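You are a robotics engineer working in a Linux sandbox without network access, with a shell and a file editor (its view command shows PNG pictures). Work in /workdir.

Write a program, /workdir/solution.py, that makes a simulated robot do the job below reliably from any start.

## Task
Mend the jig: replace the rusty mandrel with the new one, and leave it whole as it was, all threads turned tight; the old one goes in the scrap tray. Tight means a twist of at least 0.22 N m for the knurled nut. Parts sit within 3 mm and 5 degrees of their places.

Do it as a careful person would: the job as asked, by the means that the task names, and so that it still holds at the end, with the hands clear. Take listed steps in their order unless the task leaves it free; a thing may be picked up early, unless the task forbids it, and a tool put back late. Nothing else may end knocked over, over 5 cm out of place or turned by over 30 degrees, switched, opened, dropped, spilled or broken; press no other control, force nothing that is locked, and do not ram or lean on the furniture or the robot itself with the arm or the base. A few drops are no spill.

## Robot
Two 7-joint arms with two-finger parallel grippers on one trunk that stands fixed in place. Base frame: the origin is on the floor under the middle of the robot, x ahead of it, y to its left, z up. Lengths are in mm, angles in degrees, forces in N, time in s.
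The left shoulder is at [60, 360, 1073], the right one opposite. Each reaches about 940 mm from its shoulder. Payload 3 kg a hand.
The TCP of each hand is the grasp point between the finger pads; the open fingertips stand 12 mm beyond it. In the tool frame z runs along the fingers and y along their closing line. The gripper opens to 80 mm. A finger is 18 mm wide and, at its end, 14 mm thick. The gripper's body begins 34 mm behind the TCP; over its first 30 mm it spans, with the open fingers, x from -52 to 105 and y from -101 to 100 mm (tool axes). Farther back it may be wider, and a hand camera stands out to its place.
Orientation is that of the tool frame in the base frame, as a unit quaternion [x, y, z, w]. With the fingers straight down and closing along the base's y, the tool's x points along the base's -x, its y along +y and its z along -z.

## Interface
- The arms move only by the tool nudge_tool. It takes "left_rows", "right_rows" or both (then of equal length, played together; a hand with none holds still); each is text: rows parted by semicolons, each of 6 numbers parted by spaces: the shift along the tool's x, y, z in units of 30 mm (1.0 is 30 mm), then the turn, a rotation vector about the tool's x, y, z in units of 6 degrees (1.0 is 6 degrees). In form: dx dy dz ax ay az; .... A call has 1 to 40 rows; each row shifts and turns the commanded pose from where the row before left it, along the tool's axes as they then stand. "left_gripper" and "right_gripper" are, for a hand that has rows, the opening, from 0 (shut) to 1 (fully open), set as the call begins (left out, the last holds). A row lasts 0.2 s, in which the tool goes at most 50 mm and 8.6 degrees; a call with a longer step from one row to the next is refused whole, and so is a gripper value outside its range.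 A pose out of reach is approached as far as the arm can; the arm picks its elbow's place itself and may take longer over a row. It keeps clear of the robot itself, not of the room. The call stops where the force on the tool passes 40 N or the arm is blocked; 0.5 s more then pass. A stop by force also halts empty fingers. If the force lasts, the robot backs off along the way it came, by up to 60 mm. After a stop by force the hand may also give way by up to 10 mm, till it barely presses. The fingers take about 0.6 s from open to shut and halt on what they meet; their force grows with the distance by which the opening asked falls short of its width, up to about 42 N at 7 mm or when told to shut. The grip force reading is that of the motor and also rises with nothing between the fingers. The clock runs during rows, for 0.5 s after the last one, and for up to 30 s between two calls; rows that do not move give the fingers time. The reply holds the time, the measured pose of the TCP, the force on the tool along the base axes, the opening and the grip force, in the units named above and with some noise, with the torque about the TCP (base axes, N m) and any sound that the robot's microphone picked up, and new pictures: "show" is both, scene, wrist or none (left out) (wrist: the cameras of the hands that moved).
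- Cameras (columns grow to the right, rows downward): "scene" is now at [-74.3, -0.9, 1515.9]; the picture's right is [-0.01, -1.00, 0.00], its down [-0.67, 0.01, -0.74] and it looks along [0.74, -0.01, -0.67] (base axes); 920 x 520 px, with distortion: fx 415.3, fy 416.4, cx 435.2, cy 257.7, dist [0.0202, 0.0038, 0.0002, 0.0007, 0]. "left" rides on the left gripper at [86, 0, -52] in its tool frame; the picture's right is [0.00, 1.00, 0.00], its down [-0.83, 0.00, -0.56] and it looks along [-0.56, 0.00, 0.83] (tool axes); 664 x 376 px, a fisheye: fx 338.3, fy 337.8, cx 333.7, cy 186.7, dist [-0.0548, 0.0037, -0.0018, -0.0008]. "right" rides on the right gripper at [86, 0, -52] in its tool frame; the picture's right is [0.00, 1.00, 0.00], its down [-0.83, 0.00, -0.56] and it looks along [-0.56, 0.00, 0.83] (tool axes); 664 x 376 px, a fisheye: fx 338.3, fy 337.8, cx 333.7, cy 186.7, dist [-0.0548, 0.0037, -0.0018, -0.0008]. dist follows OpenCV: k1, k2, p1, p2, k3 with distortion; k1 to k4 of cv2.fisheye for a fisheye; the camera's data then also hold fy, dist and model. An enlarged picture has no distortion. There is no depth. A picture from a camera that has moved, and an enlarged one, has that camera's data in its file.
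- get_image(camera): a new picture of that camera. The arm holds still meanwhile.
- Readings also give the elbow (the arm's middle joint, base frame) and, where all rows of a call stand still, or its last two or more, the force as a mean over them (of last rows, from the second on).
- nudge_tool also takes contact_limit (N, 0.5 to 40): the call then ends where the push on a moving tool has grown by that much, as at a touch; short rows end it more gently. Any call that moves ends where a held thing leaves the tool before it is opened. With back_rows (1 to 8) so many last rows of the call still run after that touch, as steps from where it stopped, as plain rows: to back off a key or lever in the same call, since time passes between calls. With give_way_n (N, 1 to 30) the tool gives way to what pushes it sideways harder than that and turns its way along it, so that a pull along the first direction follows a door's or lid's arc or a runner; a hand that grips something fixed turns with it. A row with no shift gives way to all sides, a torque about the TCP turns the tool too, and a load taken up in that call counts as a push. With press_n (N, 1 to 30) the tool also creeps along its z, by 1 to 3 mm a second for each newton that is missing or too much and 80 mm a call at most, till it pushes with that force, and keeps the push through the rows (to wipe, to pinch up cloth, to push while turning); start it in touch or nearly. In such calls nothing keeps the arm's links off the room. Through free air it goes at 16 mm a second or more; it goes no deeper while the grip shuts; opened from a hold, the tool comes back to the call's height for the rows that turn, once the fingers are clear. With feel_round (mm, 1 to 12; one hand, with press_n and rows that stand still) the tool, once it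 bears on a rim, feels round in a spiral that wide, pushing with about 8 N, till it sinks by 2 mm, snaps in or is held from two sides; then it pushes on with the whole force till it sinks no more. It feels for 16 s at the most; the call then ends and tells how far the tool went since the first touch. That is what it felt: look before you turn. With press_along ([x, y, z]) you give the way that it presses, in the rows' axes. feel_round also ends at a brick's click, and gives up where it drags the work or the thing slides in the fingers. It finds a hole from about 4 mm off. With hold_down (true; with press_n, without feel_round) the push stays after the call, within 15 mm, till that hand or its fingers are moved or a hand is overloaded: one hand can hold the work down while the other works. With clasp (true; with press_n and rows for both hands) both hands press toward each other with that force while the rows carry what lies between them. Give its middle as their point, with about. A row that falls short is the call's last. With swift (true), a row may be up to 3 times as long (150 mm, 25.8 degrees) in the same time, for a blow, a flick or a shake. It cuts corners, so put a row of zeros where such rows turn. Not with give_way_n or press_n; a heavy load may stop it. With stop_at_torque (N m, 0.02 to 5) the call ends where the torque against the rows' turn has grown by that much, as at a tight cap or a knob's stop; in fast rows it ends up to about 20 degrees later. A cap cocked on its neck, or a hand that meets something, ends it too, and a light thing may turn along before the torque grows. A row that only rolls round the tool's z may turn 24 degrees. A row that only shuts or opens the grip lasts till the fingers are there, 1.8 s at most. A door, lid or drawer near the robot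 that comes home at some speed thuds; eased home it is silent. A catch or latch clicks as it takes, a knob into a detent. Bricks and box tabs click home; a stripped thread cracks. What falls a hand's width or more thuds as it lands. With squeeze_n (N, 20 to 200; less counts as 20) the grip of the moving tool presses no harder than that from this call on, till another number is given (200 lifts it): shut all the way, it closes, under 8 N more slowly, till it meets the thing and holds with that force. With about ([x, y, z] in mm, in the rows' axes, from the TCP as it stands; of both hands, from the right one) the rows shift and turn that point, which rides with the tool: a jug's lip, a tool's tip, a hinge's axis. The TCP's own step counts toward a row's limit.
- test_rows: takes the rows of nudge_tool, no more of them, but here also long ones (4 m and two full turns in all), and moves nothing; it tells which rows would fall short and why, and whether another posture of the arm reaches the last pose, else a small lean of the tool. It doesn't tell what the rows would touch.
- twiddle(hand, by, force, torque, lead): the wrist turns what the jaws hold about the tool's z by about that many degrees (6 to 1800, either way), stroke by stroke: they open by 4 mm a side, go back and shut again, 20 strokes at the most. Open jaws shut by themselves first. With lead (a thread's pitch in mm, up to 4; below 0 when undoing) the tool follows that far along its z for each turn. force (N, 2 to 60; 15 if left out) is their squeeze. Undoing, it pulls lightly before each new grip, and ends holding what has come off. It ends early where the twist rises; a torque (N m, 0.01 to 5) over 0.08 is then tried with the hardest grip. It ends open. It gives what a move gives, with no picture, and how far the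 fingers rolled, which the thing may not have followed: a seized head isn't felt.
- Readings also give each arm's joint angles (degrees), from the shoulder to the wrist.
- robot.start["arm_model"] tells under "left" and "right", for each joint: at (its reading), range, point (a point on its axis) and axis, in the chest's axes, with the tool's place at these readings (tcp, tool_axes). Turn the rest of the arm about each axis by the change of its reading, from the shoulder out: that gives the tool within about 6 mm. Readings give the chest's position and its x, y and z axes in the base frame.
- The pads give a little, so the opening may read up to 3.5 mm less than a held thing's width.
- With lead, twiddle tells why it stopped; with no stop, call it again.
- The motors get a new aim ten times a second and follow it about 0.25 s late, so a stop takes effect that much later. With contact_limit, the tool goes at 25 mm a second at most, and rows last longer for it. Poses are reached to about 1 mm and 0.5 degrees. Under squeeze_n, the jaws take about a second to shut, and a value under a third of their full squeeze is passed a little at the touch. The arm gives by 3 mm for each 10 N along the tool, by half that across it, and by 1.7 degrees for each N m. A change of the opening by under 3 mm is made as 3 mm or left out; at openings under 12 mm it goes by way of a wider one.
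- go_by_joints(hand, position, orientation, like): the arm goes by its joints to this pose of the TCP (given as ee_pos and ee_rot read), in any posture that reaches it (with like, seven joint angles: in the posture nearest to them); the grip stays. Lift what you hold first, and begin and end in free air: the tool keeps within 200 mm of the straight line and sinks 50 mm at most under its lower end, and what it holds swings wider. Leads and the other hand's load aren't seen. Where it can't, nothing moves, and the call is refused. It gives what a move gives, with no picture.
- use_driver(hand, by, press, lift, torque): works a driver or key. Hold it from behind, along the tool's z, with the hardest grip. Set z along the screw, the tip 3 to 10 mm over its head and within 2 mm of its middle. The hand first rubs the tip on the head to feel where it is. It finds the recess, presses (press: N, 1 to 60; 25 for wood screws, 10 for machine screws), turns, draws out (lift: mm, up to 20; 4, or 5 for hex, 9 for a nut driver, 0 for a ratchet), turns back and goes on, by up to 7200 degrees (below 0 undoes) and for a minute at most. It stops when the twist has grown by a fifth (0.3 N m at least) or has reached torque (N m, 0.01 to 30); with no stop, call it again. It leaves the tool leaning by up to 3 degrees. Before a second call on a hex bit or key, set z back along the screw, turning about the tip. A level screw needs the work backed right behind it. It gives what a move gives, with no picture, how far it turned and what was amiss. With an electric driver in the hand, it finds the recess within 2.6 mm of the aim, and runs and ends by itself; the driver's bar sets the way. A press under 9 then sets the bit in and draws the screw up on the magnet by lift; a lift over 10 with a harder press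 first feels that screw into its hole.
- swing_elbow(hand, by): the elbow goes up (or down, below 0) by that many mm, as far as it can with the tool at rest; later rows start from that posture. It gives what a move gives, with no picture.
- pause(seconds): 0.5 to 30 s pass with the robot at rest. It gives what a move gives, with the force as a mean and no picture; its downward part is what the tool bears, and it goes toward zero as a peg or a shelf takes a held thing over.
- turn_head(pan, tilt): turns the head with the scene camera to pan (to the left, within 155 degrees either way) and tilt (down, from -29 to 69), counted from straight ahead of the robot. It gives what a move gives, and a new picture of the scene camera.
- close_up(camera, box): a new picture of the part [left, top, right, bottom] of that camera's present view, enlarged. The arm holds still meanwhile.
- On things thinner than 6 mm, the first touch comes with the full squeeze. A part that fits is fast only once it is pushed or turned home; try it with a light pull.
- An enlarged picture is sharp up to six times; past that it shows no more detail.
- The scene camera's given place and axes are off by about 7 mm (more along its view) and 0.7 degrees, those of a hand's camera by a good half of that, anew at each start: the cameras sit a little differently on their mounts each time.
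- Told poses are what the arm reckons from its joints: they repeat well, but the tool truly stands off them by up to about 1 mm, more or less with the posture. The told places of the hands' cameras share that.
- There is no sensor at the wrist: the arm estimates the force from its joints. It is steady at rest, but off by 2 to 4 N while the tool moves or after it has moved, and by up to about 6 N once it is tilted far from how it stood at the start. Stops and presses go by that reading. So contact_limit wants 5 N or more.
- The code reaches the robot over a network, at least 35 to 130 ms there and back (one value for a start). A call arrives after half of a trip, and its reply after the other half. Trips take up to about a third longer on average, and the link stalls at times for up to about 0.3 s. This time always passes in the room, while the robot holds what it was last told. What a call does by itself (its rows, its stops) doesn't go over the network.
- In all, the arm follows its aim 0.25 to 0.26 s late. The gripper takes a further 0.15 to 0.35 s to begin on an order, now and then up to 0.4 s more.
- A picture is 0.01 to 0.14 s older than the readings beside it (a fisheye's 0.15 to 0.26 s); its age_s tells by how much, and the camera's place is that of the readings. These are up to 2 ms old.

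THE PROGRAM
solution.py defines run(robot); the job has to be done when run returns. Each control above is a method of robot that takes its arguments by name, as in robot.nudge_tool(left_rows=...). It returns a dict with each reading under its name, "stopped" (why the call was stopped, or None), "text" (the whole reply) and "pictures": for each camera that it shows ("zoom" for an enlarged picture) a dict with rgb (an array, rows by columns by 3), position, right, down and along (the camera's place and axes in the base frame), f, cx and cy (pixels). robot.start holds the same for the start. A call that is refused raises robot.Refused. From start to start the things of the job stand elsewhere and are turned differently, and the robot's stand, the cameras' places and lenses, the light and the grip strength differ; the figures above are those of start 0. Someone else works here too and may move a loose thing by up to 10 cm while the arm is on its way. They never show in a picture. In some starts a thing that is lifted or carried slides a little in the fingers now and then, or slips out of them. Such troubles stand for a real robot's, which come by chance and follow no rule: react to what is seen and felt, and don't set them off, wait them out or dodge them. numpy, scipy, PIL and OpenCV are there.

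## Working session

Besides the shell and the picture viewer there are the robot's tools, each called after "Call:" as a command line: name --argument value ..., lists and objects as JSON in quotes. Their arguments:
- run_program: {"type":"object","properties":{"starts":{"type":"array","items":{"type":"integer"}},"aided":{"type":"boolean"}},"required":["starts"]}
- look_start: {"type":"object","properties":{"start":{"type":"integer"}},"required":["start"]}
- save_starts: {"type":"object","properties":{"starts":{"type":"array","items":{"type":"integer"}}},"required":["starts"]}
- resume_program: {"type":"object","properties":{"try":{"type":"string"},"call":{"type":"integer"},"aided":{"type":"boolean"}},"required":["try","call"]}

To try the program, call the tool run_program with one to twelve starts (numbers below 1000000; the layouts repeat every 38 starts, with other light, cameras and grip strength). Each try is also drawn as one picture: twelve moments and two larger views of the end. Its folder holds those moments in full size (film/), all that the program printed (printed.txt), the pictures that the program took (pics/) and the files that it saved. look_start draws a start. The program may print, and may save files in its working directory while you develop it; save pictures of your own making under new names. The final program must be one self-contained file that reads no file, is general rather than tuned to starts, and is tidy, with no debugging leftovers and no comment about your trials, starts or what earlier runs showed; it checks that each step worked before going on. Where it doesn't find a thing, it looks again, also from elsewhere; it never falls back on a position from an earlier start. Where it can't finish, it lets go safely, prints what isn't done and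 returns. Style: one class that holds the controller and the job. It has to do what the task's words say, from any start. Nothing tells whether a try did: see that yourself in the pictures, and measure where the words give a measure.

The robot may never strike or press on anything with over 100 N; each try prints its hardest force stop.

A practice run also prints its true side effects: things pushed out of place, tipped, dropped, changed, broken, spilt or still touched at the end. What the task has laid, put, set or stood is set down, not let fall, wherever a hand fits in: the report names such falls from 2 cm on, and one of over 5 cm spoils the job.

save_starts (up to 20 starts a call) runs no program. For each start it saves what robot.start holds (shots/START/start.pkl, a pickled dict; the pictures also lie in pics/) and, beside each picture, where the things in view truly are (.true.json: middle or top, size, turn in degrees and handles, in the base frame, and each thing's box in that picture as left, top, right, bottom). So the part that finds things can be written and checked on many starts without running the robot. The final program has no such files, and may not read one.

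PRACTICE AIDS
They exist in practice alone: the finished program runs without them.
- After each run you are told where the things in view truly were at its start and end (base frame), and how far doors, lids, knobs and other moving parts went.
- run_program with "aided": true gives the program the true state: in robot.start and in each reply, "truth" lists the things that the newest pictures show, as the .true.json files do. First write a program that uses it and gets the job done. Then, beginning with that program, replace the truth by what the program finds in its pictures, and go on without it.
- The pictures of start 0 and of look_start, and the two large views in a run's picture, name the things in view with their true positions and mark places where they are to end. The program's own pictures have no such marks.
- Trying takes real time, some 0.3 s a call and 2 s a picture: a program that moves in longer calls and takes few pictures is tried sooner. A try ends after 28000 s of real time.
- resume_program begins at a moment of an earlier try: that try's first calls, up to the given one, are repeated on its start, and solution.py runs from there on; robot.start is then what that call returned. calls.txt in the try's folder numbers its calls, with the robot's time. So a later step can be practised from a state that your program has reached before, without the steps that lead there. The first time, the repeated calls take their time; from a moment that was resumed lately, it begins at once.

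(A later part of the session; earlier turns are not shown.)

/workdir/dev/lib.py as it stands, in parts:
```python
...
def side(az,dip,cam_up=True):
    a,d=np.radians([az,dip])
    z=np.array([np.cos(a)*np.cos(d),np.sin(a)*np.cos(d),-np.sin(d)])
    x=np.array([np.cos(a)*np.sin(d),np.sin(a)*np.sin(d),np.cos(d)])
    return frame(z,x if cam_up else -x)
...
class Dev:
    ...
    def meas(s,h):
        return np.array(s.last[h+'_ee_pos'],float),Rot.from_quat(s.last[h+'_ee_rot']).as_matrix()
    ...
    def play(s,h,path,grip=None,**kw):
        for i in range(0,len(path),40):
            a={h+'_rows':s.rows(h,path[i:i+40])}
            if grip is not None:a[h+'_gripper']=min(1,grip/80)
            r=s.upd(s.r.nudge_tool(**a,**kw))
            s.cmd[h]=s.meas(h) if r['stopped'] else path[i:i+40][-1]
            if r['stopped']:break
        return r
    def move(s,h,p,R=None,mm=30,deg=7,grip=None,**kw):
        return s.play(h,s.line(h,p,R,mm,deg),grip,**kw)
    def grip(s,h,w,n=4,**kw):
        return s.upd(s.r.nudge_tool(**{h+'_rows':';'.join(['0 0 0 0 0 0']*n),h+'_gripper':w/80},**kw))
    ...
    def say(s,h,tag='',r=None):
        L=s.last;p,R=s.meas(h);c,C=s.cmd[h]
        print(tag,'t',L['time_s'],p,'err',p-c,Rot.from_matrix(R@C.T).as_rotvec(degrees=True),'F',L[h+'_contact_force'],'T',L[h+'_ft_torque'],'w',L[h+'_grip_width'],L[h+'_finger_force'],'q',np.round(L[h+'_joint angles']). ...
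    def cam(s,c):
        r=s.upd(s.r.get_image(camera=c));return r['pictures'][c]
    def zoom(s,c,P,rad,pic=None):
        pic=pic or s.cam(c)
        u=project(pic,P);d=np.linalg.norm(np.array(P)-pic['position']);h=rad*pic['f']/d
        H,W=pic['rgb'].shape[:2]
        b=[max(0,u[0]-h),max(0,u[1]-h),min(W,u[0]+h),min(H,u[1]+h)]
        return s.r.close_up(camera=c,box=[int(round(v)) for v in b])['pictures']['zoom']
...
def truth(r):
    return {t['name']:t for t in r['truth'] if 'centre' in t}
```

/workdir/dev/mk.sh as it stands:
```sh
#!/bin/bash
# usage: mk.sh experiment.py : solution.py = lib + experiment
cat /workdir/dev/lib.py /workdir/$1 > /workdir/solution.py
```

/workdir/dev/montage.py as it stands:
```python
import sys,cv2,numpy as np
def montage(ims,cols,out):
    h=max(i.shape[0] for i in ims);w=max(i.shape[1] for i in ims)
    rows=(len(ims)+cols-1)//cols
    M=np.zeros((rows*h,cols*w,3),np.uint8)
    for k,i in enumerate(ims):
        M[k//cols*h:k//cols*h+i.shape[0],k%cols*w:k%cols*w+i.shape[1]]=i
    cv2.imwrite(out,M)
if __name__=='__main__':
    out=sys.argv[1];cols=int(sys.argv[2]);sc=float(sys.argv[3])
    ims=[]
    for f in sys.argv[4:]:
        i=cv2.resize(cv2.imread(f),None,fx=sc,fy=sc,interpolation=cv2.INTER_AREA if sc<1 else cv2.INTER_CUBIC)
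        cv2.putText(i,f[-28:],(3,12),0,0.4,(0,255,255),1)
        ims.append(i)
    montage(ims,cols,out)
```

Call:
resume_program --try "006_start0" --call 37 --aided true

```text
start 0: the program ran to its end; ended at 385 s after 265 calls; force stops 0; side effects: rol nut is still touched; rol rest is still touched; picture: runs/007_start0/film.png
truly, at the start (base frame, mm): new mandrel middle [802.0, -197.0, 798.0], turned -68.0 degrees; paper rest middle [785.0, -30.0, 782.0], turned -90.0 degrees; knurled nut middle [785.0, -30.0, 764.0], turned -90.0 degrees; rusty mandrel middle [785.0, -30.0, 810.0], turned -90.0 degrees; scrap tray top [795.0, 173.0, 724.0], turned -55.0 degrees; scrap tray middle [795.0, 173.0, 735.0], turned -55.0 degrees; mandrel holder middle [830.0, -185.0, 735.0], turned -68.0 degrees
truly, at the end (base frame, mm): new mandrel middle [802.0, -197.0, 798.0], turned -68.0 degrees; paper rest middle [699.0, 194.0, 799.0], turned -90.0 degrees; knurled nut middle [785.0, -30.0, 769.0], turned 97.0 degrees; rusty mandrel middle [785.0, -30.0, 810.0], turned -90.0 degrees; scrap tray top [795.0, 173.0, 724.0], turned -55.0 degrees; scrap tray middle [795.0, 173.0, 735.0], turned -55.0 degrees; mandrel holder middle [830.0, -185.0, 735.0], turned -68.0 degrees; catch tray middle [795.0, 535.0, 731.0], turned -90.0 degrees; leaflet middle [1084.0, 107.0, 853.0], turned -101.0 degrees; top plate middle [680.0, 580.0, 732.0], turned -90.0 degrees; hand wheel middle [787.0, 660.0, 747.0], turned 112.0 degrees
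5.0, -30.0, 768.0] -157.0 0
shut t 323.3 [777.7 -28.1 770.5] err [-4.42  1.07 -0.5 ] [-0.57  0.23  0.42] F [0.1, 2.6, -4.1] T [-0.37, -0.79, -0.57] w 35.2 41.8 q [ 62  76 -48  77 -73  21 -39] 
stroke 40 t 325.1 [777.4 -31.3 770.4] err [-4.63 -0.88 -0.6 ] [-0.53  0.22  0.33] F [1.5, -2.5, -6.7] T [-0.06, -0.98, -0.43] w 35.2 42.5 q [  63   79  -52   72 -144   12   25] 
   nut [785.0, -30.0, 768.0] -132.0 0
stroke 41 t 332.2 [778.3 -30.9 770.8] err [-3.73 -0.48 -0.2 ] [-0.61  0.12  0.26] F [0.7, 0.5, -6.7] T [-0.12, -1.09, -0.71] w 34.8 42.1 q [  63   79  -52   72 -143   12   24] 
   nut [785.0, -30.0, 768.0] -109.0 0
stroke 42 t 338.8 [777.6 -31.2 770.8] err [-4.43 -0.78 -0.2 ] [-0.59  0.22  0.42] F [-1.6, 0.1, -5.6] T [-0.28, -1.04, -0.61] w 34.5 41.5 q [  62   78  -51   72 -144   13   23] 
   nut [785.0, -30.0, 768.0] -83.0 0
stroke 43 t 345.3 [777.7 -31.2 771.4] err [-4.33 -0.78  0.4 ] [-0.46  0.23  0.23] F [0.9, -2.5, -4.0] T [0.22, -0.7, -0.29] w 34.8 42.0 q [  62   78  -51   72 -143   12   23] 
   nut [785.0, -30.0, 769.0] -55.0 0
stroke 44 t 351.7 [777.  -31.3 772.2] err [-5.03 -0.88  0.2 ] [-0.62  0.22  0.26] F [-1.3, -0.2, -4.8] T [-0.23, -0.87, -0.57] w 35.2 42.2 q [  63   79  -52   72 -144   12   25] 
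   nut [785.0, -30.0, 769.0] -29.0 0
shut t 357.2 [777.6 -28.2 771.6] err [-4.52  0.97 -0.4 ] [-0.74  0.16  0.46] F [2.0, 3.3, -6.6] T [-0.38, -1.1, -0.54] w 35.4 42.2 q [ 62  76 -48  77 -72  20 -39] 
stroke 45 t 359.1 [777.5 -31.2 771.6] err [-4.53 -0.78 -0.4 ] [-0.63  0.38  0.26] F [0.2, 0.3, -5.4] T [-0.25, -0.9, -0.71] w 35.4 41.5 q [  62   78  -51   72 -144   12   24] 
   nut [785.0, -30.0, 769.0] -3.0 0
stroke 46 t 365.1 [777.4 -31.5 771.5] err [-4.63 -1.08 -0.5 ] [-0.7   0.37  0.35] F [-1.0, -3.0, -5.3] T [-0.23, -0.92, -0.38] w 35.4 41.6 q [  63   78  -52   72 -144   12   25] 
   nut [785.0, -30.0, 769.0] 21.0 0
stroke 47 t 371.6 [777.3 -31.6 772. ] err [-4.73 -1.18  0.  ] [-0.68  0.21  0.36] F [1.7, -1.4, -4.5] T [-0.27, -0.82, -0.37] w 35.2 41.5 q [  63   78  -51   73 -144   13   24] 
   nut [785.0, -30.0, 769.0] 46.0 0
stroke 48 t 378.1 [777.5 -31.4 771.9] err [-4.53 -0.98 -0.1 ] [-0.75  0.21  0.45] F [-1.3, -0.9, -5.1] T [-0.24, -0.89, -0.47] w 34.5 41.5 q [  63   79  -52   72 -144   12   25] 
   nut [785.0, -30.0, 769.0] 71.0 0
stroke 49 t 385.0 [777.2 -31.4 772. ] err [-4.83 -0.98  0.  ] [-0.61  0.12  0.26] F [0.9, -0.7, -4.9] T [0.07, -0.84, -0.6] w 34.5 41.6 q [  63   78  -51   73 -144   12   24] 
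   nut [785.0, -30.0, 769.0] 97.0 0
```

```bash
cd /workdir; cat runs/007_start0/printed.txt | cut -c1-220
```

```text
 t 41.3 [783.1 -29.9 767.2] err [ 0.98 -0.73  0.2 ] [0.   0.4  0.24] F [2.7, -0.7, -6.3] T [-0.3, -0.93, -0.44] w 42.0 0.1 q [  35   64   -6   76 -107   44  -39] 
shut t 43.1 [783.  -29.7 767. ] err [ 0.88 -0.53  0.  ] [-0.01  0.31  0.25] F [1.3, 0.2, -6.4] T [-0.53, -0.85, -0.63] w 35.4 41.7 q [  35   64   -6   76 -107   44  -39] 
time_s: 43.1
left_ee_pos: [699.9, 231.1, 800.1]
left_ee_rot: [0.675, 0.673, -0.213, 0.214]
left_contact_force: [0.6, -1.7, -2.3]
left_mean force: [0.54, -1.63, -2.27]
left_ft_torque: [0.07, 0.03, -0.21]
left_grip_width: 39.6
left_finger_force: 42.4
left_joint angles: [-19.8, 45.6, 28.0, 103.6, 26.5, 37.0, -111.4]
left_elbow: [333.1, 418.2, 1242.2]
right_ee_pos: [783.0, -29.7, 767.0]
right_ee_rot: [0.813, -0.112, 0.566, 0.079]
right_contact_force: [1.3, 0.2, -6.4]
right_mean force: [2.18, 0.47, -6.51]
right_ft_torque: [-0.53, -0.85, -0.63]
right_grip_width: 35.4
right_finger_force: 41.7
right_joint angles: [35.1, 63.7, -6.3, 75.7, -107.2, 43.7, -39.2]
right_elbow: [327.0, -183.9, 1139.1]
right joints allow a turn about the tool's z of: [160.0, -170.0]
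chest position: [-0.1, 0.0, 1073.1]
chest axes: [[1.0, 0.0, 0.0], [0.0, 1.0, 0.0], [0.0, 0.0, 1.0]]
head pan, tilt: [-0.6, 42.0]
-14 t 43.9 [782.9 -29.8 767. ] err [ 0.81 -0.53  0.  ] [-0.06  0.29 -0.1 ] F [6.9, 0.5, -5.7] T [-0.16, -0.85, -0.51] w 35.4 42.0 q [  35   63   -7   76 -109   42  -38] 
-12 t 44.8 [782.9 -29.8 767. ] err [ 0.83 -0.42  0.  ] [-0.11  0.33 -0.01] F [6.7, 5.3, -6.8] T [-0.46, -0.89, -0.87] w 35.4 41.5 q [  35   63   -7   77 -112   41  -36] 
-10 t 45.6 [782.9 -29.9 767. ] err [ 0.85 -0.42  0.  ] [-0.12  0.37 -0.19] F [7.6, 2.3, -5.4] T [-0.25, -0.8, -0.58] w 35.4 42.3 q [  35   63   -8   77 -114   39  -35] 
-8 t 46.5 [782.9 -30.  767. ] err [ 0.87 -0.42  0.  ] [-0.05  0.33  0.11] F [6.6, 2.5, -7.8] T [-0.36, -1.0, -0.49] w 35.4 41.7 q [  35   62   -9   78 -118   38  -33] 
-6 t 47.3 [782.9 -30.1 767. ] err [ 0.88 -0.41  0.  ] [-0.13  0.4   0.02] F [5.6, 2.0, -5.5] T [-0.19, -0.92, -0.49] w 35.4 41.9 q [  35   62   -9   78 -121   36  -31] 
-4 t 48.1 [782.9 -30.1 767. ] err [ 0.89 -0.31  0.  ] [-0.09  0.3   0.15] F [7.5, 2.3, -4.4] T [-0.15, -0.73, -0.49] w 35.4 42.1 q [  35   62   -9   78 -124   35  -29] 
-2 t 49.0 [782.9 -30.2 767. ] err [ 0.9 -0.3  0. ] [-0.2  0.3 -0.1] F [5.7, 1.0, -4.8] T [-0.18, -0.88, -0.46] w 35.4 41.8 q [  35   62  -10   78 -127   34  -27] 
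0 t 49.8 [782.8 -30.3 767. ] err [ 0.8 -0.3  0. ] [-0.12  0.36 -0.23] F [4.9, 2.6, -3.4] T [-0.2, -0.61, -0.56] w 35.4 42.0 q [  35   62  -10   78 -130   33  -25] 
2 t 50.7 [782.8 -30.4 767.1] err [ 0.8 -0.3  0.1] [-0.09  0.3   0.32] F [6.7, 2.4, -4.7] T [-0.22, -0.75, -0.54] w 35.4 42.2 q [  34   62  -10   78 -135   32  -22] 
4 t 51.5 [782.9 -30.4 767.1] err [ 0.89 -0.19  0.1 ] [-0.13  0.2  -0.03] F [6.1, 0.1, -4.7] T [-0.15, -0.71, -0.34] w 35.4 42.1 q [  34   62  -10   78 -138   31  -20] 
6 t 52.4 [782.8 -30.6 767.1] err [ 0.78 -0.29  0.1 ] [-0.09  0.23  0.11] F [4.8, 3.9, -5.6] T [-0.32, -0.79, -0.6] w 35.4 42.2 q [  34   62  -10   78 -142   30  -18] 
8 t 53.2 [782.8 -30.7 767.1] err [ 0.77 -0.28  0.1 ] [-0.16  0.16  0.01] F [4.7, 0.5, -4.6] T [-0.18, -0.73, -0.37] w 35.4 41.8 q [  33   61   -9   78 -146   30  -16] 
   nut [785.0, -30.0, 764.0] -66.0 0
shut t 58.0 [782.1 -29.3 766.9] err [-0.02 -0.13 -0.1 ] [-0.1   0.32  0.18] F [3.0, 2.5, -5.1] T [-0.49, -0.71, -0.74] w 35.4 42.0 q [  36   64   -8   76 -106   43  -39] 
stroke 0 t 59.9 [781.9 -30.5 766.6] err [-0.13 -0.08 -0.4 ] [0.24 0.34 0.02] F [0.0, 0.3, -5.1] T [-0.19, -0.95, -0.46] w 35.2 41.5 q [  34   62  -11   78 -145   29  -14] 
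   nut [785.0, -30.0, 764.0] -43.0 0
stroke 1 t 66.4 [782.5 -30.6 766.7] err [ 0.47 -0.18 -0.3 ] [0.21 0.18 0.28] F [1.1, -0.7, -4.5] T [-0.33, -0.9, -0.42] w 34.8 41.5 q [  36   62  -12   78 -146   29  -12] 
   nut [785.0, -30.0, 764.0] -20.0 0
stroke 2 t 73.0 [782.5 -30.6 767.4] err [ 0.47 -0.18  0.4 ] [0.2  0.02 0.12] F [2.3, 0.5, -7.1] T [-0.32, -0.97, -0.54] w 34.8 42.1 q [  38   62  -15   78 -145   28  -11] 
   nut [785.0, -30.0, 764.0] 5.0 0
stroke 3 t 79.6 [781.7 -30.7 767.5] err [-0.33 -0.28  0.5 ] [-0.05  0.32  0.24] F [3.7, 0.1, -4.0] T [-0.25, -0.8, -0.58] w 35.2 42.1 q [  39   63  -17   78 -145   27  -10] 
   nut [785.0, -30.0, 764.0] 30.0 0
stroke 4 t 86.1 [781.7 -30.6 767.4] err [-0.33 -0.18  0.4 ] [0.09 0.17 0.05] F [0.8, -0.7, -3.6] T [-0.12, -0.91, -0.41] w 35.4 41.8 q [  41   63  -20   77 -144   26   -8] 
   nut [785.0, -30.0, 765.0] 54.0 0
shut t 90.6 [781.8 -29.3 768.4] err [-0.32 -0.13  0.4 ] [-0.23  0.28 -0.06] F [3.2, -0.9, -5.9] T [-0.43, -0.69, -0.45] w 35.4 42.2 q [ 43  65 -18  75 -99  38 -38] 
stroke 5 t 92.5 [782.  -30.6 768.2] err [-0.03 -0.18  0.2 ] [ 0.16  0.18 -0.04] F [1.4, -0.4, -6.7] T [-0.03, -0.91, -0.38] w 35.4 42.0 q [  43   64  -23   77 -143   25   -5] 
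   nut [785.0, -30.0, 765.0] 78.0 0
stroke 6 t 98.9 [781.2 -30.7 768.3] err [-0.83 -0.28  0.3 ] [0.1  0.43 0.21] F [1.9, 0.0, -5.5] T [-0.15, -0.86, -0.49] w 34.8 42.5 q [  46   65  -26   76 -143   23   -2] 
   nut [785.0, -30.0, 765.0] 100.0 0
stroke 7 t 105.6 [781.6 -30.6 768.5] err [-0.43 -0.18  0.5 ] [-0.09  0.41  0.08] F [4.2, -0.5, -5.2] T [-0.35, -0.8, -0.52] w 34.8 42.1 q [  48   66  -29   76 -142   22    0] 
   nut [785.0, -30.0, 765.0] 127.0 0
stroke 8 t 111.5 [781.6 -30.7 767.9] err [-0.43 -0.28 -0.1 ] [0.02 0.17 0.15] F [3.4, 0.0, -5.1] T [-0.3, -0.61, -0.41] w 35.2 41.5 q [  51   68  -33   75 -142   21    4] 
   nut [785.0, -30.0, 765.0] 152.0 0
stroke 9 t 117.9 [781.1 -30.7 767.8] err [-0.93 -0.28 -0.2 ] [ 0.01  0.01 -0.01] F [2.6, 1.2, -3.7] T [0.08, -0.62, -0.61] w 35.4 42.1 q [  54   70  -37   74 -142   19    7] 
   nut [785.0, -30.0, 765.0] 176.0 0
shut t 122.6 [780.8 -28.9 768.3] err [-1.32  0.27  0.3 ] [-0.09  0.42  0.17] F [1.5, 0.4, -6.5] T [-0.4, -1.06, -0.46] w 35.4 41.8 q [ 55  70 -36  76 -84  28 -37] 
stroke 10 t 124.4 [780.7 -30.7 768.4] err [-1.33 -0.28  0.4 ] [-0.    0.17 -0.01] F [0.6, 2.0, -4.6] T [0.02, -0.81, -0.66] w 35.4 42.3 q [  57   73  -43   73 -141   16   13] 
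   nut [785.0, -30.0, 765.0] -160.0 0
stroke 11 t 130.8 [781.2 -30.7 767.6] err [-0.83 -0.28 -0.4 ] [-0.    0.17 -0.01] F [-1.4, 3.2, -5.5] T [-0.04, -0.95, -0.59] w 35.0 42.4 q [  61   78  -50   71 -142   13   22] 
   nut [785.0, -30.0, 765.0] -136.0 0
stroke 12 t 137.7 [781.1 -30.5 768.4] err [-0.93 -0.08  0.4 ] [0.02 0.17 0.15] F [1.5, 3.4, -6.5] T [-0.39, -0.63, -0.57] w 34.5 42.1 q [  62   78  -50   71 -143   13   23] 
   nut [785.0, -30.0, 765.0] -112.0 0
stroke 13 t 143.9 [780.6 -31.1 768. ] err [-1.43 -0.68  0.  ] [-0.1   0.16 -0.08] F [1.7, 1.1, -5.5] T [-0.01, -0.78, -0.44] w 35.0 42.3 q [  62   79  -51   71 -142   12   23] 
   nut [785.0, -30.0, 765.0] -87.0 0
stroke 14 t 150.6 [780.5 -30.8 768.5] err [-1.53 -0.38  0.5 ] [ 0.06  0.17 -0.11] F [0.6, -1.1, -5.3] T [0.02, -0.78, -0.28] w 35.2 41.4 q [  62   79  -52   71 -143   12   25] 
   nut [785.0, -30.0, 766.0] -62.0 0
shut t 155.4 [780.5 -28.8 769. ] err [-1.62  0.37  0.  ] [-0.45  0.37  0.08] F [4.9, 2.2, -7.0] T [-0.4, -0.99, -0.61] w 35.6 42.2 q [ 61  76 -47  76 -73  21 -40] 
stroke 15 t 157.3 [780.3 -30.9 769.1] err [-1.73 -0.48  0.1 ] [-0.06  0.07  0.07] F [-0.1, 3.9, -4.2] T [0.12, -0.71, -0.68] w 35.4 42.0 q [  62   79  -51   71 -142   12   23] 
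   nut [785.0, -30.0, 766.0] -38.0 0
stroke 16 t 164.0 [780.6 -30.6 769.2] err [-1.43 -0.18  0.2 ] [-0.11  0.41 -0.08] F [1.2, 0.6, -6.3] T [0.02, -0.92, -0.56] w 35.2 41.9 q [  62   79  -51   71 -142   12   23] 
   nut [785.0, -30.0, 766.0] -15.0 0
stroke 17 t 170.6 [780.6 -30.8 768.9] err [-1.43 -0.38 -0.1 ] [-0.04  0.16  0.24] F [1.7, 0.6, -3.9] T [-0.02, -0.83, -0.42] w 34.5 42.2 q [  62   79  -52   71 -143   12   24] 
   nut [785.0, -30.0, 766.0] 9.0 0
stroke 18 t 177.3 [780.1 -31.  769. ] err [-1.93 -0.58  0.  ] [-0.17  0.09  0.43] F [3.2, 2.6, -4.2] T [-0.26, -0.66, -0.45] w 34.8 42.0 q [  62   79  -51   72 -144   13   24] 
   nut [785.0, -30.0, 766.0] 35.0 0
stroke 19 t 184.1 [780.6 -30.9 769.1] err [-1.43 -0.48  0.1 ] [-0.02  0.32  0.4 ] F [-0.6, 1.2, -5.7] T [0.03, -0.93, -0.48] w 35.2 42.5 q [  62   79  -51   71 -144   12   25] 
   nut [785.0, -30.0, 766.0] 61.0 0
shut t 188.9 [779.9 -28.8 768.5] err [-2.22  0.37 -0.5 ] [-0.49  0.38  0.33] F [3.7, 3.1, -2.8] T [-0.22, -0.49, -0.45] w 35.4 41.9 q [ 62  76 -47  77 -73  21 -39] 
stroke 20 t 190.7 [780.  -30.9 768.6] err [-2.03 -0.48 -0.4 ] [-0.24  0.31  0.11] F [0.6, 2.1, -5.0] T [-0.18, -0.73, -0.55] w 35.4 41.9 q [  62   78  -51   72 -142   12   23] 
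   nut [785.0, -30.0, 766.0] 86.0 0
stroke 21 t 197.3 [780.4 -30.8 769.2] err [-1.63 -0.38  0.2 ] [-0.36  0.14  0.29] F [1.4, 1.8, -6.0] T [-0.33, -0.79, -0.58] w 35.4 41.7 q [  62   78  -51   72 -142   13   22] 
   nut [785.0, -30.0, 766.0] 110.0 0
stroke 22 t 204.1 [779.7 -31.  769.2] err [-2.33 -0.58  0.2 ] [-0.39  0.14  0.14] F [-0.3, 1.4, -5.6] T [-0.27, -0.86, -0.4] w 35.2 41.7 q [  63   79  -52   71 -142   12   24] 
   nut [785.0, -30.0, 766.0] 135.0 0
stroke 23 t 210.9 [780.1 -30.8 769.2] err [-1.93 -0.38  0.2 ] [-0.29  0.15  0.2 ] F [1.6, 2.1, -6.1] T [-0.36, -0.95, -0.44] w 34.5 41.6 q [  62   79  -52   71 -143   12   24] 
   nut [785.0, -30.0, 766.0] 159.0 0
stroke 24 t 217.8 [779.8 -30.9 768.8] err [-2.23 -0.48 -0.2 ] [-0.28 -0.01  0.2 ] F [1.6, 0.6, -7.8] T [-0.14, -1.02, -0.31] w 35.0 42.1 q [  62   79  -51   72 -143   12   24] 
   nut [785.0, -30.0, 767.0] -177.0 0
shut t 222.5 [779.9 -28.7 769.7] err [-2.22  0.47 -0.3 ] [-0.51  0.38  0.17] F [3.2, 2.9, -6.8] T [-0.39, -0.9, -0.47] w 35.4 41.7 q [ 61  75 -47  77 -73  21 -40] 
stroke 25 t 224.3 [779.8 -31.  769.4] err [-2.23 -0.58 -0.6 ] [-0.29  0.08  0.21] F [0.6, 0.1, -3.3] T [-0.11, -0.61, -0.36] w 35.4 41.3 q [  63   79  -52   71 -143   12   25] 
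   nut [785.0, -30.0, 767.0] -151.0 0
stroke 26 t 230.6 [779.5 -31.  769.8] err [-2.53 -0.58 -0.2 ] [-0.41  0.04 -0.03] F [-0.2, 1.2, -5.7] T [-0.29, -1.01, -0.58] w 35.4 41.7 q [  63   79  -52   72 -142   12   24] 
   nut [785.0, -30.0, 767.0] -127.0 0
stroke 27 t 237.3 [779.5 -31.  769.5] err [-2.53 -0.58 -0.5 ] [-0.45  0.13  0.23] F [-0.4, -0.4, -6.3] T [-0.21, -1.06, -0.47] w 35.2 41.8 q [  63   79  -52   72 -143   12   25] 
   nut [785.0, -30.0, 767.0] -102.0 0
stroke 28 t 244.5 [779.2 -31.  769.9] err [-2.83 -0.58 -0.1 ] [-0.32  0.14  0.04] F [-1.7, -1.9, -2.9] T [-0.02, -0.75, -0.37] w 34.8 42.1 q [  62   79  -52   72 -143   12   24] 
   nut [785.0, -30.0, 767.0] -79.0 0
stroke 29 t 251.3 [779.  -30.9 769.8] err [-3.03 -0.48 -0.2 ] [-0.34  0.05 -0.12] F [-0.3, -0.9, -5.7] T [-0.23, -0.79, -0.34] w 34.8 42.8 q [  63   80  -53   71 -142   12   25] 
   nut [785.0, -30.0, 767.0] -54.0 0
shut t 256.1 [779.2 -28.8 769.9] err [-2.92  0.37 -0.1 ] [-0.59  0.14  0.43] F [2.1, 4.1, -4.9] T [-0.26, -0.67, -0.64] w 35.0 42.1 q [ 62  76 -48  77 -72  20 -39] 
stroke 30 t 258.1 [779.2 -31.1 770.1] err [-2.83 -0.68  0.1 ] [-0.41  0.39  0.14] F [1.4, -1.7, -6.3] T [-0.24, -0.93, -0.47] w 35.0 41.9 q [  62   78  -51   72 -143   12   24] 
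   nut [785.0, -30.0, 767.0] -27.0 0
stroke 31 t 264.9 [778.9 -31.  769.5] err [-3.13 -0.58 -0.5 ] [-0.36  0.14  0.29] F [-1.6, 0.3, -5.2] T [-0.07, -0.75, -0.55] w 35.4 41.9 q [  63   79  -52   72 -143   12   25] 
   nut [785.0, -30.0, 767.0] -2.0 0
stroke 32 t 271.8 [779.1 -31.  770.1] err [-2.93 -0.58  0.1 ] [-0.51  0.39  0.48] F [1.2, -0.3, -4.9] T [-0.26, -0.81, -0.53] w 35.4 41.5 q [  62   79  -51   72 -144   12   25] 
   nut [785.0, -30.0, 767.0] 23.0 0
stroke 33 t 278.2 [778.3 -31.  770.5] err [-3.73 -0.58  0.5 ] [-0.47 -0.03  0.07] F [-0.3, 0.0, -2.7] T [-0.28, -0.92, -0.57] w 35.4 42.0 q [  63   79  -52   72 -143   12   25] 
   nut [785.0, -30.0, 768.0] 49.0 0
stroke 34 t 285.0 [778.8 -31.  770.9] err [-3.23 -0.58 -0.1 ] [-0.5   0.39  0.07] F [1.2, -2.2, -4.8] T [-0.11, -0.77, -0.18] w 35.0 41.9 q [  63   79  -52   72 -143   12   24] 
   nut [785.0, -30.0, 768.0] 73.0 0
shut t 290.0 [778.4 -28.3 770.3] err [-3.72  0.87 -0.7 ] [-0.84  0.17  0.39] F [4.6, 3.5, -4.6] T [-0.2, -0.72, -0.57] w 34.5 41.5 q [ 62  76 -47  77 -73  21 -39] 
stroke 35 t 291.8 [778.2 -31.  770.5] err [-3.83 -0.58 -0.5 ] [-0.73  0.12  0.03] F [-3.0, 0.0, -3.8] T [-0.27, -0.71, -0.48] w 34.5 42.2 q [  63   79  -52   72 -143   12   24] 
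   nut [785.0, -30.0, 768.0] 98.0 0
stroke 36 t 298.6 [778.1 -31.  771. ] err [-3.93 -0.58  0.  ] [-0.48  0.55  0.23] F [2.1, -0.6, -3.2] T [-0.01, -0.62, -0.58] w 34.8 41.4 q [  63   79  -52   72 -144   12   25] 
   nut [785.0, -30.0, 768.0] 126.0 0
stroke 37 t 305.0 [778.2 -31.1 771. ] err [-3.83 -0.68  0.  ] [-0.48  0.13  0.07] F [1.7, -2.0, -5.2] T [0.03, -0.75, -0.55] w 35.0 41.7 q [  63   78  -52   72 -143   12   24] 
   nut [785.0, -30.0, 768.0] 152.0 0
stroke 38 t 311.5 [777.8 -31.  770.5] err [-4.23 -0.58 -0.5 ] [-0.45  0.13  0.23] F [-3.6, 0.3, -6.9] T [-0.12, -1.18, -0.66] w 35.4 41.4 q [  63   79  -52   72 -144   12   25] 
   nut [785.0, -30.0, 768.0] 178.0 0
stroke 39 t 318.6 [778.7 -31.3 771.1] err [-3.33 -0.88  0.1 ] [-0.54  0.38  0.33] F [1.0, -0.2, -4.5] T [-0.19, -0.87, -0.5] w 35.4 42.0 q [  63   79  -52   72 -144   12   24] 
   nut [785.0, -30.0, 768.0] -157.0 0
shut t 323.3 [777.7 -28.1 770.5] err [-4.42  1.07 -0.5 ] [-0.57  0.23  0.42] F [0.1, 2.6, -4.1] T [-0.37, -0.79, -0.57] w 35.2 41.8 q [ 62  76 -48  77 -73  21 -39] 
stroke 40 t 325.1 [777.4 -31.3 770.4] err [-4.63 -0.88 -0.6 ] [-0.53  0.22  0.33] F [1.5, -2.5, -6.7] T [-0.06, -0.98, -0.43] w 35.2 42.5 q [  63   79  -52   72 -144   12   25] 
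   nut [785.0, -30.0, 768.0] -132.0 0
stroke 41 t 332.2 [778.3 -30.9 770.8] err [-3.73 -0.48 -0.2 ] [-0.61  0.12  0.26] F [0.7, 0.5, -6.7] T [-0.12, -1.09, -0.71] w 34.8 42.1 q [  63   79  -52   72 -143   12   24] 
   nut [785.0, -30.0, 768.0] -109.0 0
stroke 42 t 338.8 [777.6 -31.2 770.8] err [-4.43 -0.78 -0.2 ] [-0.59  0.22  0.42] F [-1.6, 0.1, -5.6] T [-0.28, -1.04, -0.61] w 34.5 41.5 q [  62   78  -51   72 -144   13   23] 
   nut [785.0, -30.0, 768.0] -83.0 0
stroke 43 t 345.3 [777.7 -31.2 771.4] err [-4.33 -0.78  0.4 ] [-0.46  0.23  0.23] F [0.9, -2.5, -4.0] T [0.22, -0.7, -0.29] w 34.8 42.0 q [  62   78  -51   72 -143   12   23] 
   nut [785.0, -30.0, 769.0] -55.0 0
stroke 44 t 351.7 [777.  -31.3 772.2] err [-5.03 -0.88  0.2 ] [-0.62  0.22  0.26] F [-1.3, -0.2, -4.8] T [-0.23, -0.87, -0.57] w 35.2 42.2 q [  63   79  -52   72 -144   12   25] 
   nut [785.0, -30.0, 769.0] -29.0 0
shut t 357.2 [777.6 -28.2 771.6] err [-4.52  0.97 -0.4 ] [-0.74  0.16  0.46] F [2.0, 3.3, -6.6] T [-0.38, -1.1, -0.54] w 35.4 42.2 q [ 62  76 -48  77 -72  20 -39] 
stroke 45 t 359.1 [777.5 -31.2 771.6] err [-4.53 -0.78 -0.4 ] [-0.63  0.38  0.26] F [0.2, 0.3, -5.4] T [-0.25, -0.9, -0.71] w 35.4 41.5 q [  62   78  -51   72 -144   12   24] 
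   nut [785.0, -30.0, 769.0] -3.0 0
stroke 46 t 365.1 [777.4 -31.5 771.5] err [-4.63 -1.08 -0.5 ] [-0.7   0.37  0.35] F [-1.0, -3.0, -5.3] T [-0.23, -0.92, -0.38] w 35.4 41.6 q [  63   78  -52   72 -144   12   25] 
   nut [785.0, -30.0, 769.0] 21.0 0
stroke 47 t 371.6 [777.3 -31.6 772. ] err [-4.73 -1.18  0.  ] [-0.68  0.21  0.36] F [1.7, -1.4, -4.5] T [-0.27, -0.82, -0.37] w 35.2 41.5 q [  63   78  -51   73 -144   13   24] 
   nut [785.0, -30.0, 769.0] 46.0 0
stroke 48 t 378.1 [777.5 -31.4 771.9] err [-4.53 -0.98 -0.1 ] [-0.75  0.21  0.45] F [-1.3, -0.9, -5.1] T [-0.24, -0.89, -0.47] w 34.5 41.5 q [  63   79  -52   72 -144   12   25] 
   nut [785.0, -30.0, 769.0] 71.0 0
stroke 49 t 385.0 [777.2 -31.4 772. ] err [-4.83 -0.98  0.  ] [-0.61  0.12  0.26] F [0.9, -0.7, -4.9] T [0.07, -0.84, -0.6] w 34.5 41.6 q [  63   78  -51   73 -144   12   24] 
   nut [785.0, -30.0, 769.0] 97.0 0
```

```bash
cd /workdir; cat > dev/e5.py <<'E'
import time
def run(robot):
    d=Dev(robot);J=np.array([785,-30,764.]);h='right'
    def at(az,dz=0,back=0,left=0):
        R=side(az,20);a=np.radians(az);f=np.array([np.cos(a),np.sin(a),0])
        return J+[0,left,3+dz]-f*(3+back),R
    def arc(a,b,step,dz=0):
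        n=int(np.ceil(abs(b-a)/step));return [at(a+(b-a)*k/n,dz) for k in range(1,n+1)]
    def nut():
        d.cam(h);t=truth(d.last)['knurled nut'];print('   nut',t['centre'],t['yaw'],t['tilt'],'real',round(time.time()-t0));return t['centre'][2]-764
    t0=time.time()
    d.play(h,arc(0,-14,5),grip=42);d.say(h)
    d.grip(h,0,1)
    d.play(h,arc(-14,6,4));d.say(h,'loose')
    d.grip(h,41,1);d.move(h,*at(0));nut()
    for de in [1,2]:
        e=3+de
        cyc=[at(0,0,7,e),at(0,0,7,e),at(0,0,-3,e),at(0,0,-3,e),at(0,0,-3,-e),at(0,0,-3,-e),at(0,0,7,-e),at(0,0,7,-e)]
        d.play(h,[at(0,0,7)]+cyc*3+[at(0,0,7)]);d.say(h,'pads %g'%de);nut()
    d.move(h,*at(0,0,36));d.grip(h,0,1);d.say(h,'front')
    d.move(h,*at(0,0,20),mm=1,contact_limit=6);d.say(h,'touch');print(d.last['text'].split('\n')[0])
    d.zoom(h,J,40)
    b=785-3-d.meas(h)[0][0];print('b',b)
    d.move(h,*at(0,0,b+6));d.say(h);nut()
    for de in [0,1,2]:
        i=b-de;o=b+5;L=11
        cyc=[at(0,0,i,L),at(0,0,i,L),at(0,0,i,0),at(0,0,i,-L),at(0,0,o,-L),at(0,0,o,-L),at(0,0,o,L)]
        d.play(h,[at(0,0,o,L)]+cyc*3);d.say(h,'tips %g'%de);nut()
E
dev/mk.sh dev/e5.py
```

```text
(no output)
```

Call:
resume_program --try "006_start0" --call 37 --aided true

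```text
start 0: the program ran to its end; ended at 81 s after 23 calls; force stops 0; side effects: rol rest is still touched; picture: runs/008_start0/film.png
truly, at the start (base frame, mm): new mandrel middle [802.0, -197.0, 798.0], turned -68.0 degrees; paper rest middle [785.0, -30.0, 782.0], turned -90.0 degrees; knurled nut middle [785.0, -30.0, 764.0], turned -90.0 degrees; rusty mandrel middle [785.0, -30.0, 810.0], turned -90.0 degrees; scrap tray top [795.0, 173.0, 724.0], turned -55.0 degrees; scrap tray middle [795.0, 173.0, 735.0], turned -55.0 degrees; mandrel holder middle [830.0, -185.0, 735.0], turned -68.0 degrees
truly, at the end (base frame, mm): new mandrel middle [802.0, -197.0, 798.0], turned -68.0 degrees; paper rest middle [699.0, 194.0, 799.0], turned -90.0 degrees; knurled nut middle [785.0, -30.0, 766.0], turned 26.0 degrees; rusty mandrel middle [785.0, -30.0, 810.0], turned -90.0 degrees; scrap tray top [795.0, 173.0, 724.0], turned -55.0 degrees; scrap tray middle [795.0, 173.0, 735.0], turned -55.0 degrees; mandrel holder middle [830.0, -185.0, 735.0], turned -68.0 degrees; catch tray middle [795.0, 535.0, 731.0], turned -90.0 degrees; leaflet middle [1084.0, 107.0, 853.0], turned -101.0 degrees; top plate middle [680.0, 580.0, 732.0], turned -90.0 degrees; hand wheel middle [787.0, 660.0, 747.0], turned 112.0 degrees
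 t 40.9 [782.3 -29.6 766.4] err [ 0.21 -0.33 -0.6 ] [-0.05  0.1   0.08] F [2.5, -0.4, -7.0] T [-0.23, -1.01, -0.51] w 42.0 0.0 q [  35   63   -7   76 -110   42  -37] 
loose t 44.2 [781.7 -30.4 767.1] err [-0.32 -0.09  0.1 ] [0.07 0.24 0.08] F [3.9, -0.9, -3.7] T [-0.11, -0.66, -0.45] w 35.4 42.0 q [  34   61  -10   78 -142   30  -17] 
   nut [785.0, -30.0, 764.0] -70.0 0 real 16
pads 1 t 52.7 [774.7 -30.  767.2] err [-0.3  0.   0.2] [ 0.16  0.36 -0.03] F [2.9, -1.2, -4.2] T [-0.31, -0.68, -0.38] w 41.6 0.2 q [  36   61  -11   80 -131   33  -23] 
   nut [785.0, -30.0, 765.0] 45.0 0 real 29
pads 2 t 58.7 [775.1 -30.5 767.8] err [ 0.1 -0.5  0.8] [ 0.16  0.36 -0.03] F [2.9, -0.4, -4.9] T [-0.33, -0.79, -0.4] w 41.6 0.1 q [  36   61  -11   80 -131   33  -23] 
   nut [785.0, -30.0, 765.0] 178.0 0 real 44
front t 60.9 [746.1 -30.4 767.9] err [ 0.1 -0.4  0.9] [ 0.16  0.36 -0.03] F [1.8, -0.4, -5.6] T [-0.17, -0.92, -0.37] w 0.0 20.9 q [  38   57  -11   88 -132   36  -20] 
touch t 63.6 [752.7 -30.  767.3] err [0. 0. 0.] [0. 0. 0.] F [-0.6, 0.8, -5.9] T [-0.29, -0.94, -0.51] w 0.0 20.8 q [  38   58  -11   86 -132   36  -20] stopped in row 10 (right hand): the force on the tool changed by as much as was asked; the
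time_s: 63.6
b 29.299999999999955
 t 64.8 [747.4 -30.2 767.2] err [ 0.7 -0.2  0.2] [-0.41 -0.21 -0.01] F [3.1, -0.7, -3.9] T [-0.29, -0.54, -0.33] w 0.0 20.8 q [  38   57  -11   88 -132   37  -20] 
   nut [785.0, -30.0, 765.0] 178.0 0 real 59
tips 0 t 70.2 [747.5 -20.  766.6] err [-0.2 -1.  -0.4] [-0.41 -0.21 -0.01] F [1.4, 0.1, -6.5] T [-0.34, -1.03, -0.44] w 0.0 20.7 q [  39   58  -11   86 -130   37  -22] 
   nut [785.0, -30.0, 765.0] -179.0 0 real 70
tips 1 t 75.5 [747.7 -19.2 766.5] err [ 0.  -0.2 -0.5] [-0.41 -0.21 -0.01] F [0.7, -2.0, -4.2] T [-0.13, -0.74, -0.19] w 0.0 21.3 q [  39   58  -11   86 -130   37  -22] 
   nut [785.0, -30.0, 765.0] -111.0 0 real 81
tips 2 t 80.7 [747.6 -19.7 766.5] err [-0.1 -0.7 -0.5] [-0.44 -0.21 -0.17] F [0.8, 0.0, -5.3] T [-0.31, -1.02, -0.42] w 0.0 20.8 q [  39   58  -11   86 -130   37  -22] 
   nut [785.0, -30.0, 766.0] 26.0 0 real 94
```

```bash
cd /workdir; cat runs/008_start0/printed.txt | cut -c1-260
```

```text
 t 40.9 [782.3 -29.6 766.4] err [ 0.21 -0.33 -0.6 ] [-0.05  0.1   0.08] F [2.5, -0.4, -7.0] T [-0.23, -1.01, -0.51] w 42.0 0.0 q [  35   63   -7   76 -110   42  -37] 
loose t 44.2 [781.7 -30.4 767.1] err [-0.32 -0.09  0.1 ] [0.07 0.24 0.08] F [3.9, -0.9, -3.7] T [-0.11, -0.66, -0.45] w 35.4 42.0 q [  34   61  -10   78 -142   30  -17] 
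   nut [785.0, -30.0, 764.0] -70.0 0 real 16
pads 1 t 52.7 [774.7 -30.  767.2] err [-0.3  0.   0.2] [ 0.16  0.36 -0.03] F [2.9, -1.2, -4.2] T [-0.31, -0.68, -0.38] w 41.6 0.2 q [  36   61  -11   80 -131   33  -23] 
   nut [785.0, -30.0, 765.0] 45.0 0 real 29
pads 2 t 58.7 [775.1 -30.5 767.8] err [ 0.1 -0.5  0.8] [ 0.16  0.36 -0.03] F [2.9, -0.4, -4.9] T [-0.33, -0.79, -0.4] w 41.6 0.1 q [  36   61  -11   80 -131   33  -23] 
   nut [785.0, -30.0, 765.0] 178.0 0 real 44
front t 60.9 [746.1 -30.4 767.9] err [ 0.1 -0.4  0.9] [ 0.16  0.36 -0.03] F [1.8, -0.4, -5.6] T [-0.17, -0.92, -0.37] w 0.0 20.9 q [  38   57  -11   88 -132   36  -20] 
touch t 63.6 [752.7 -30.  767.3] err [0. 0. 0.] [0. 0. 0.] F [-0.6, 0.8, -5.9] T [-0.29, -0.94, -0.51] w 0.0 20.8 q [  38   58  -11   86 -132   36  -20] stopped in row 10 (right hand): the force on the tool changed by as much as was asked; the
time_s: 63.6
b 29.299999999999955
 t 64.8 [747.4 -30.2 767.2] err [ 0.7 -0.2  0.2] [-0.41 -0.21 -0.01] F [3.1, -0.7, -3.9] T [-0.29, -0.54, -0.33] w 0.0 20.8 q [  38   57  -11   88 -132   37  -20] 
   nut [785.0, -30.0, 765.0] 178.0 0 real 59
tips 0 t 70.2 [747.5 -20.  766.6] err [-0.2 -1.  -0.4] [-0.41 -0.21 -0.01] F [1.4, 0.1, -6.5] T [-0.34, -1.03, -0.44] w 0.0 20.7 q [  39   58  -11   86 -130   37  -22] 
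   nut [785.0, -30.0, 765.0] -179.0 0 real 70
tips 1 t 75.5 [747.7 -19.2 766.5] err [ 0.  -0.2 -0.5] [-0.41 -0.21 -0.01] F [0.7, -2.0, -4.2] T [-0.13, -0.74, -0.19] w 0.0 21.3 q [  39   58  -11   86 -130   37  -22] 
   nut [785.0, -30.0, 765.0] -111.0 0 real 81
tips 2 t 80.7 [747.6 -19.7 766.5] err [-0.1 -0.7 -0.5] [-0.44 -0.21 -0.17] F [0.8, 0.0, -5.3] T [-0.31, -1.02, -0.42] w 0.0 20.8 q [  39   58  -11   86 -130   37  -22] 
   nut [785.0, -30.0, 766.0] 26.0 0 real 94
```

```bash
cd /workdir; tail -3 runs/008_start0/calls.txt; cat > dev/e6.py <<'E'
import time
def run(robot):
    d=Dev(robot);J=np.array([785,-30,764.]);h='right'
    def at(az,dz=0,back=0,left=0):
        R=side(az,20);a=np.radians(az);f=np.array([np.cos(a),np.sin(a),0])
        return J+[0,left,3+dz]-f*(3+back),R
    def nut():
        d.zoom(h,J,30);t=truth(d.last)['knurled nut'];print('   nut',t['centre'],t['yaw'],t['tilt'],'real',round(time.time()-t0));return t['centre'][2]-764
    t0=time.time();b=29.3;dz=2
    for de,L,w,dn in [(3,11,0,0),(4,11,0,0),(3,14,0,0),(3,16,6,0),(3,14,0,-4),(3,14,0,-4),(3,14,0,-4),(3,14,0,-4),(3,14,0,-4),(3,14,0,-4),(3,14,0,-4)]:
        i=b-de;o=b+4;z=dz+dn
        cyc=[at(0,z,i,L),at(0,z,i,L*0.5),at(0,z,i,-L*0.3),at(0,z,i,-L),at(0,z,o,-L),at(0,z,o,0),at(0,z,o,L)]
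        d.cmd[h]=d.meas(h)
        d.play(h,[at(0,z,o,L)]+cyc*3,grip=w);d.say(h,'tips %s'%([de,L,w,dn]));dz=nut()
E
dev/mk.sh dev/e6.py
```

```text
58 75.6 s get_image
59 80.7 s nudge_tool
60 80.8 s get_image
```

Call:
resume_program --try "008_start0" --call 60 --aided true

```text
start 0: the program ran to its end; ended at 140 s after 33 calls; force stops 0; side effects: rol rest is still touched; picture: runs/009_start0/film.png
truly, at the start (base frame, mm): new mandrel middle [802.0, -197.0, 798.0], turned -68.0 degrees; paper rest middle [785.0, -30.0, 782.0], turned -90.0 degrees; knurled nut middle [785.0, -30.0, 764.0], turned -90.0 degrees; rusty mandrel middle [785.0, -30.0, 810.0], turned -90.0 degrees; scrap tray top [795.0, 173.0, 724.0], turned -55.0 degrees; scrap tray middle [795.0, 173.0, 735.0], turned -55.0 degrees; mandrel holder middle [830.0, -185.0, 735.0], turned -68.0 degrees
truly, at the end (base frame, mm): new mandrel middle [802.0, -197.0, 798.0], turned -68.0 degrees; paper rest middle [699.0, 194.0, 799.0], turned -90.0 degrees; knurled nut middle [785.0, -30.0, 770.0], turned 70.0 degrees; rusty mandrel middle [785.0, -30.0, 810.0], turned -90.0 degrees; scrap tray top [795.0, 173.0, 724.0], turned -55.0 degrees; scrap tray middle [795.0, 173.0, 735.0], turned -55.0 degrees; mandrel holder middle [830.0, -185.0, 735.0], turned -68.0 degrees; catch tray middle [795.0, 535.0, 731.0], turned -90.0 degrees; leaflet middle [1084.0, 107.0, 853.0], turned -101.0 degrees; top plate middle [680.0, 580.0, 732.0], turned -90.0 degrees; hand wheel middle [787.0, 660.0, 747.0], turned 112.0 degrees
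tips [3, 11, 0, 0] t 85.9 [749.2 -18.7 768.9] err [ 0.5  0.3 -0.1] [ 0.16  0.36 -0.03] F [2.8, -1.2, -6.1] T [-0.13, -0.96, -0.25] w 0.0 21.1 q [  38   58  -10   86 -130   36  -22] 
   nut [785.0, -30.0, 767.0] -149.0 0 real 18
tips [4, 11, 0, 0] t 91.3 [749.  -19.6 770.4] err [ 0.3 -0.6  0.4] [ 0.07 -0.05 -0.09] F [1.1, 0.1, -2.0] T [-0.36, -0.51, -0.46] w 0.0 21.0 q [  39   58  -11   86 -131   36  -22] 
   nut [785.0, -30.0, 767.0] 34.0 0 real 32
tips [3, 14, 0, 0] t 96.6 [748.8 -16.2 769.7] err [ 0.1 -0.2 -0.3] [ 0.07 -0.21 -0.09] F [1.9, -0.1, -6.8] T [-0.2, -0.98, -0.4] w 0.0 20.8 q [  39   58  -10   86 -130   36  -22] 
   nut [785.0, -30.0, 768.0] -114.0 0 real 45
tips [3, 16, 6, 0] t 102.0 [748.1 -14.3 770.8] err [-0.6 -0.3 -0.2] [-0.04 -0.05  0.25] F [1.9, 0.6, -7.1] T [-0.32, -1.09, -0.47] w 5.9 0.1 q [  39   58  -10   86 -130   36  -22] 
   nut [785.0, -30.0, 769.0] 135.0 0 real 60
tips [3, 14, 0, -4] t 107.3 [748.7 -15.  768.2] err [0.  1.  0.2] [ 0.07 -0.05 -0.09] F [2.2, -0.5, -5.7] T [-0.46, -0.89, -0.38] w 0.0 32.2 q [  39   58  -10   85 -130   36  -22] 
   nut [785.0, -30.0, 770.0] 3.0 0 real 74
tips [3, 14, 0, -4] t 112.7 [749.4 -15.7 770. ] err [0.7 0.3 1. ] [0.   0.11 0.  ] F [1.6, -0.3, -5.6] T [-0.22, -0.85, -0.35] w 0.0 32.4 q [  40   58  -12   85 -130   36  -22] 
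   nut [785.0, -30.0, 770.0] -110.0 0 real 89
tips [3, 14, 0, -4] t 118.0 [748.5 -16.1 768.9] err [-0.2 -0.1 -0.1] [0.09 0.11 0.07] F [2.3, -1.7, -7.9] T [-0.21, -1.02, -0.25] w 0.0 32.6 q [  40   58  -12   86 -130   36  -21] 
   nut [785.0, -30.0, 770.0] 125.0 0 real 104
tips [3, 14, 0, -4] t 123.4 [748.5 -16.1 768.8] err [-0.2 -0.1 -0.2] [-0.48  0.11  0.08] F [2.1, 0.6, -5.2] T [-0.13, -0.79, -0.53] w 0.0 32.7 q [  40   58  -12   86 -130   36  -22] 
   nut [785.0, -30.0, 770.0] -4.0 0 real 121
tips [3, 14, 0, -4] t 128.8 [748.9 -15.9 769. ] err [0.2 0.1 0. ] [0.12 0.11 0.23] F [2.3, -0.7, -5.4] T [-0.18, -0.79, -0.5] w 0.0 32.8 q [  39   58  -12   85 -130   36  -21] 
   nut [785.0, -30.0, 770.0] -113.0 0 real 135
tips [3, 14, 0, -4] t 134.2 [748.7 -16.3 768.2] err [ 0.  -0.3 -0.8] [ 0.17 -0.46 -0.44] F [2.3, 0.0, -3.6] T [-0.3, -0.63, -0.37] w 0.0 32.7 q [  40   58  -12   86 -129   37  -22] 
   nut [785.0, -30.0, 770.0] 156.0 0 real 150
tips [3, 14, 0, -4] t 139.5 [748.  -16.  769.3] err [-0.7  0.   0.3] [0.12 0.11 0.23] F [0.6, -1.1, -4.0] T [-0.18, -0.73, -0.43] w 0.0 32.5 q [  39   58  -11   86 -130   36  -21] 
   nut [785.0, -30.0, 770.0] 70.0 0 real 163
```

```bash
cd /workdir; python3 dev/montage.py dev/m.png 4 0.6 runs/009_start0/pics/*zoom.png
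```

```text
(no output)
```

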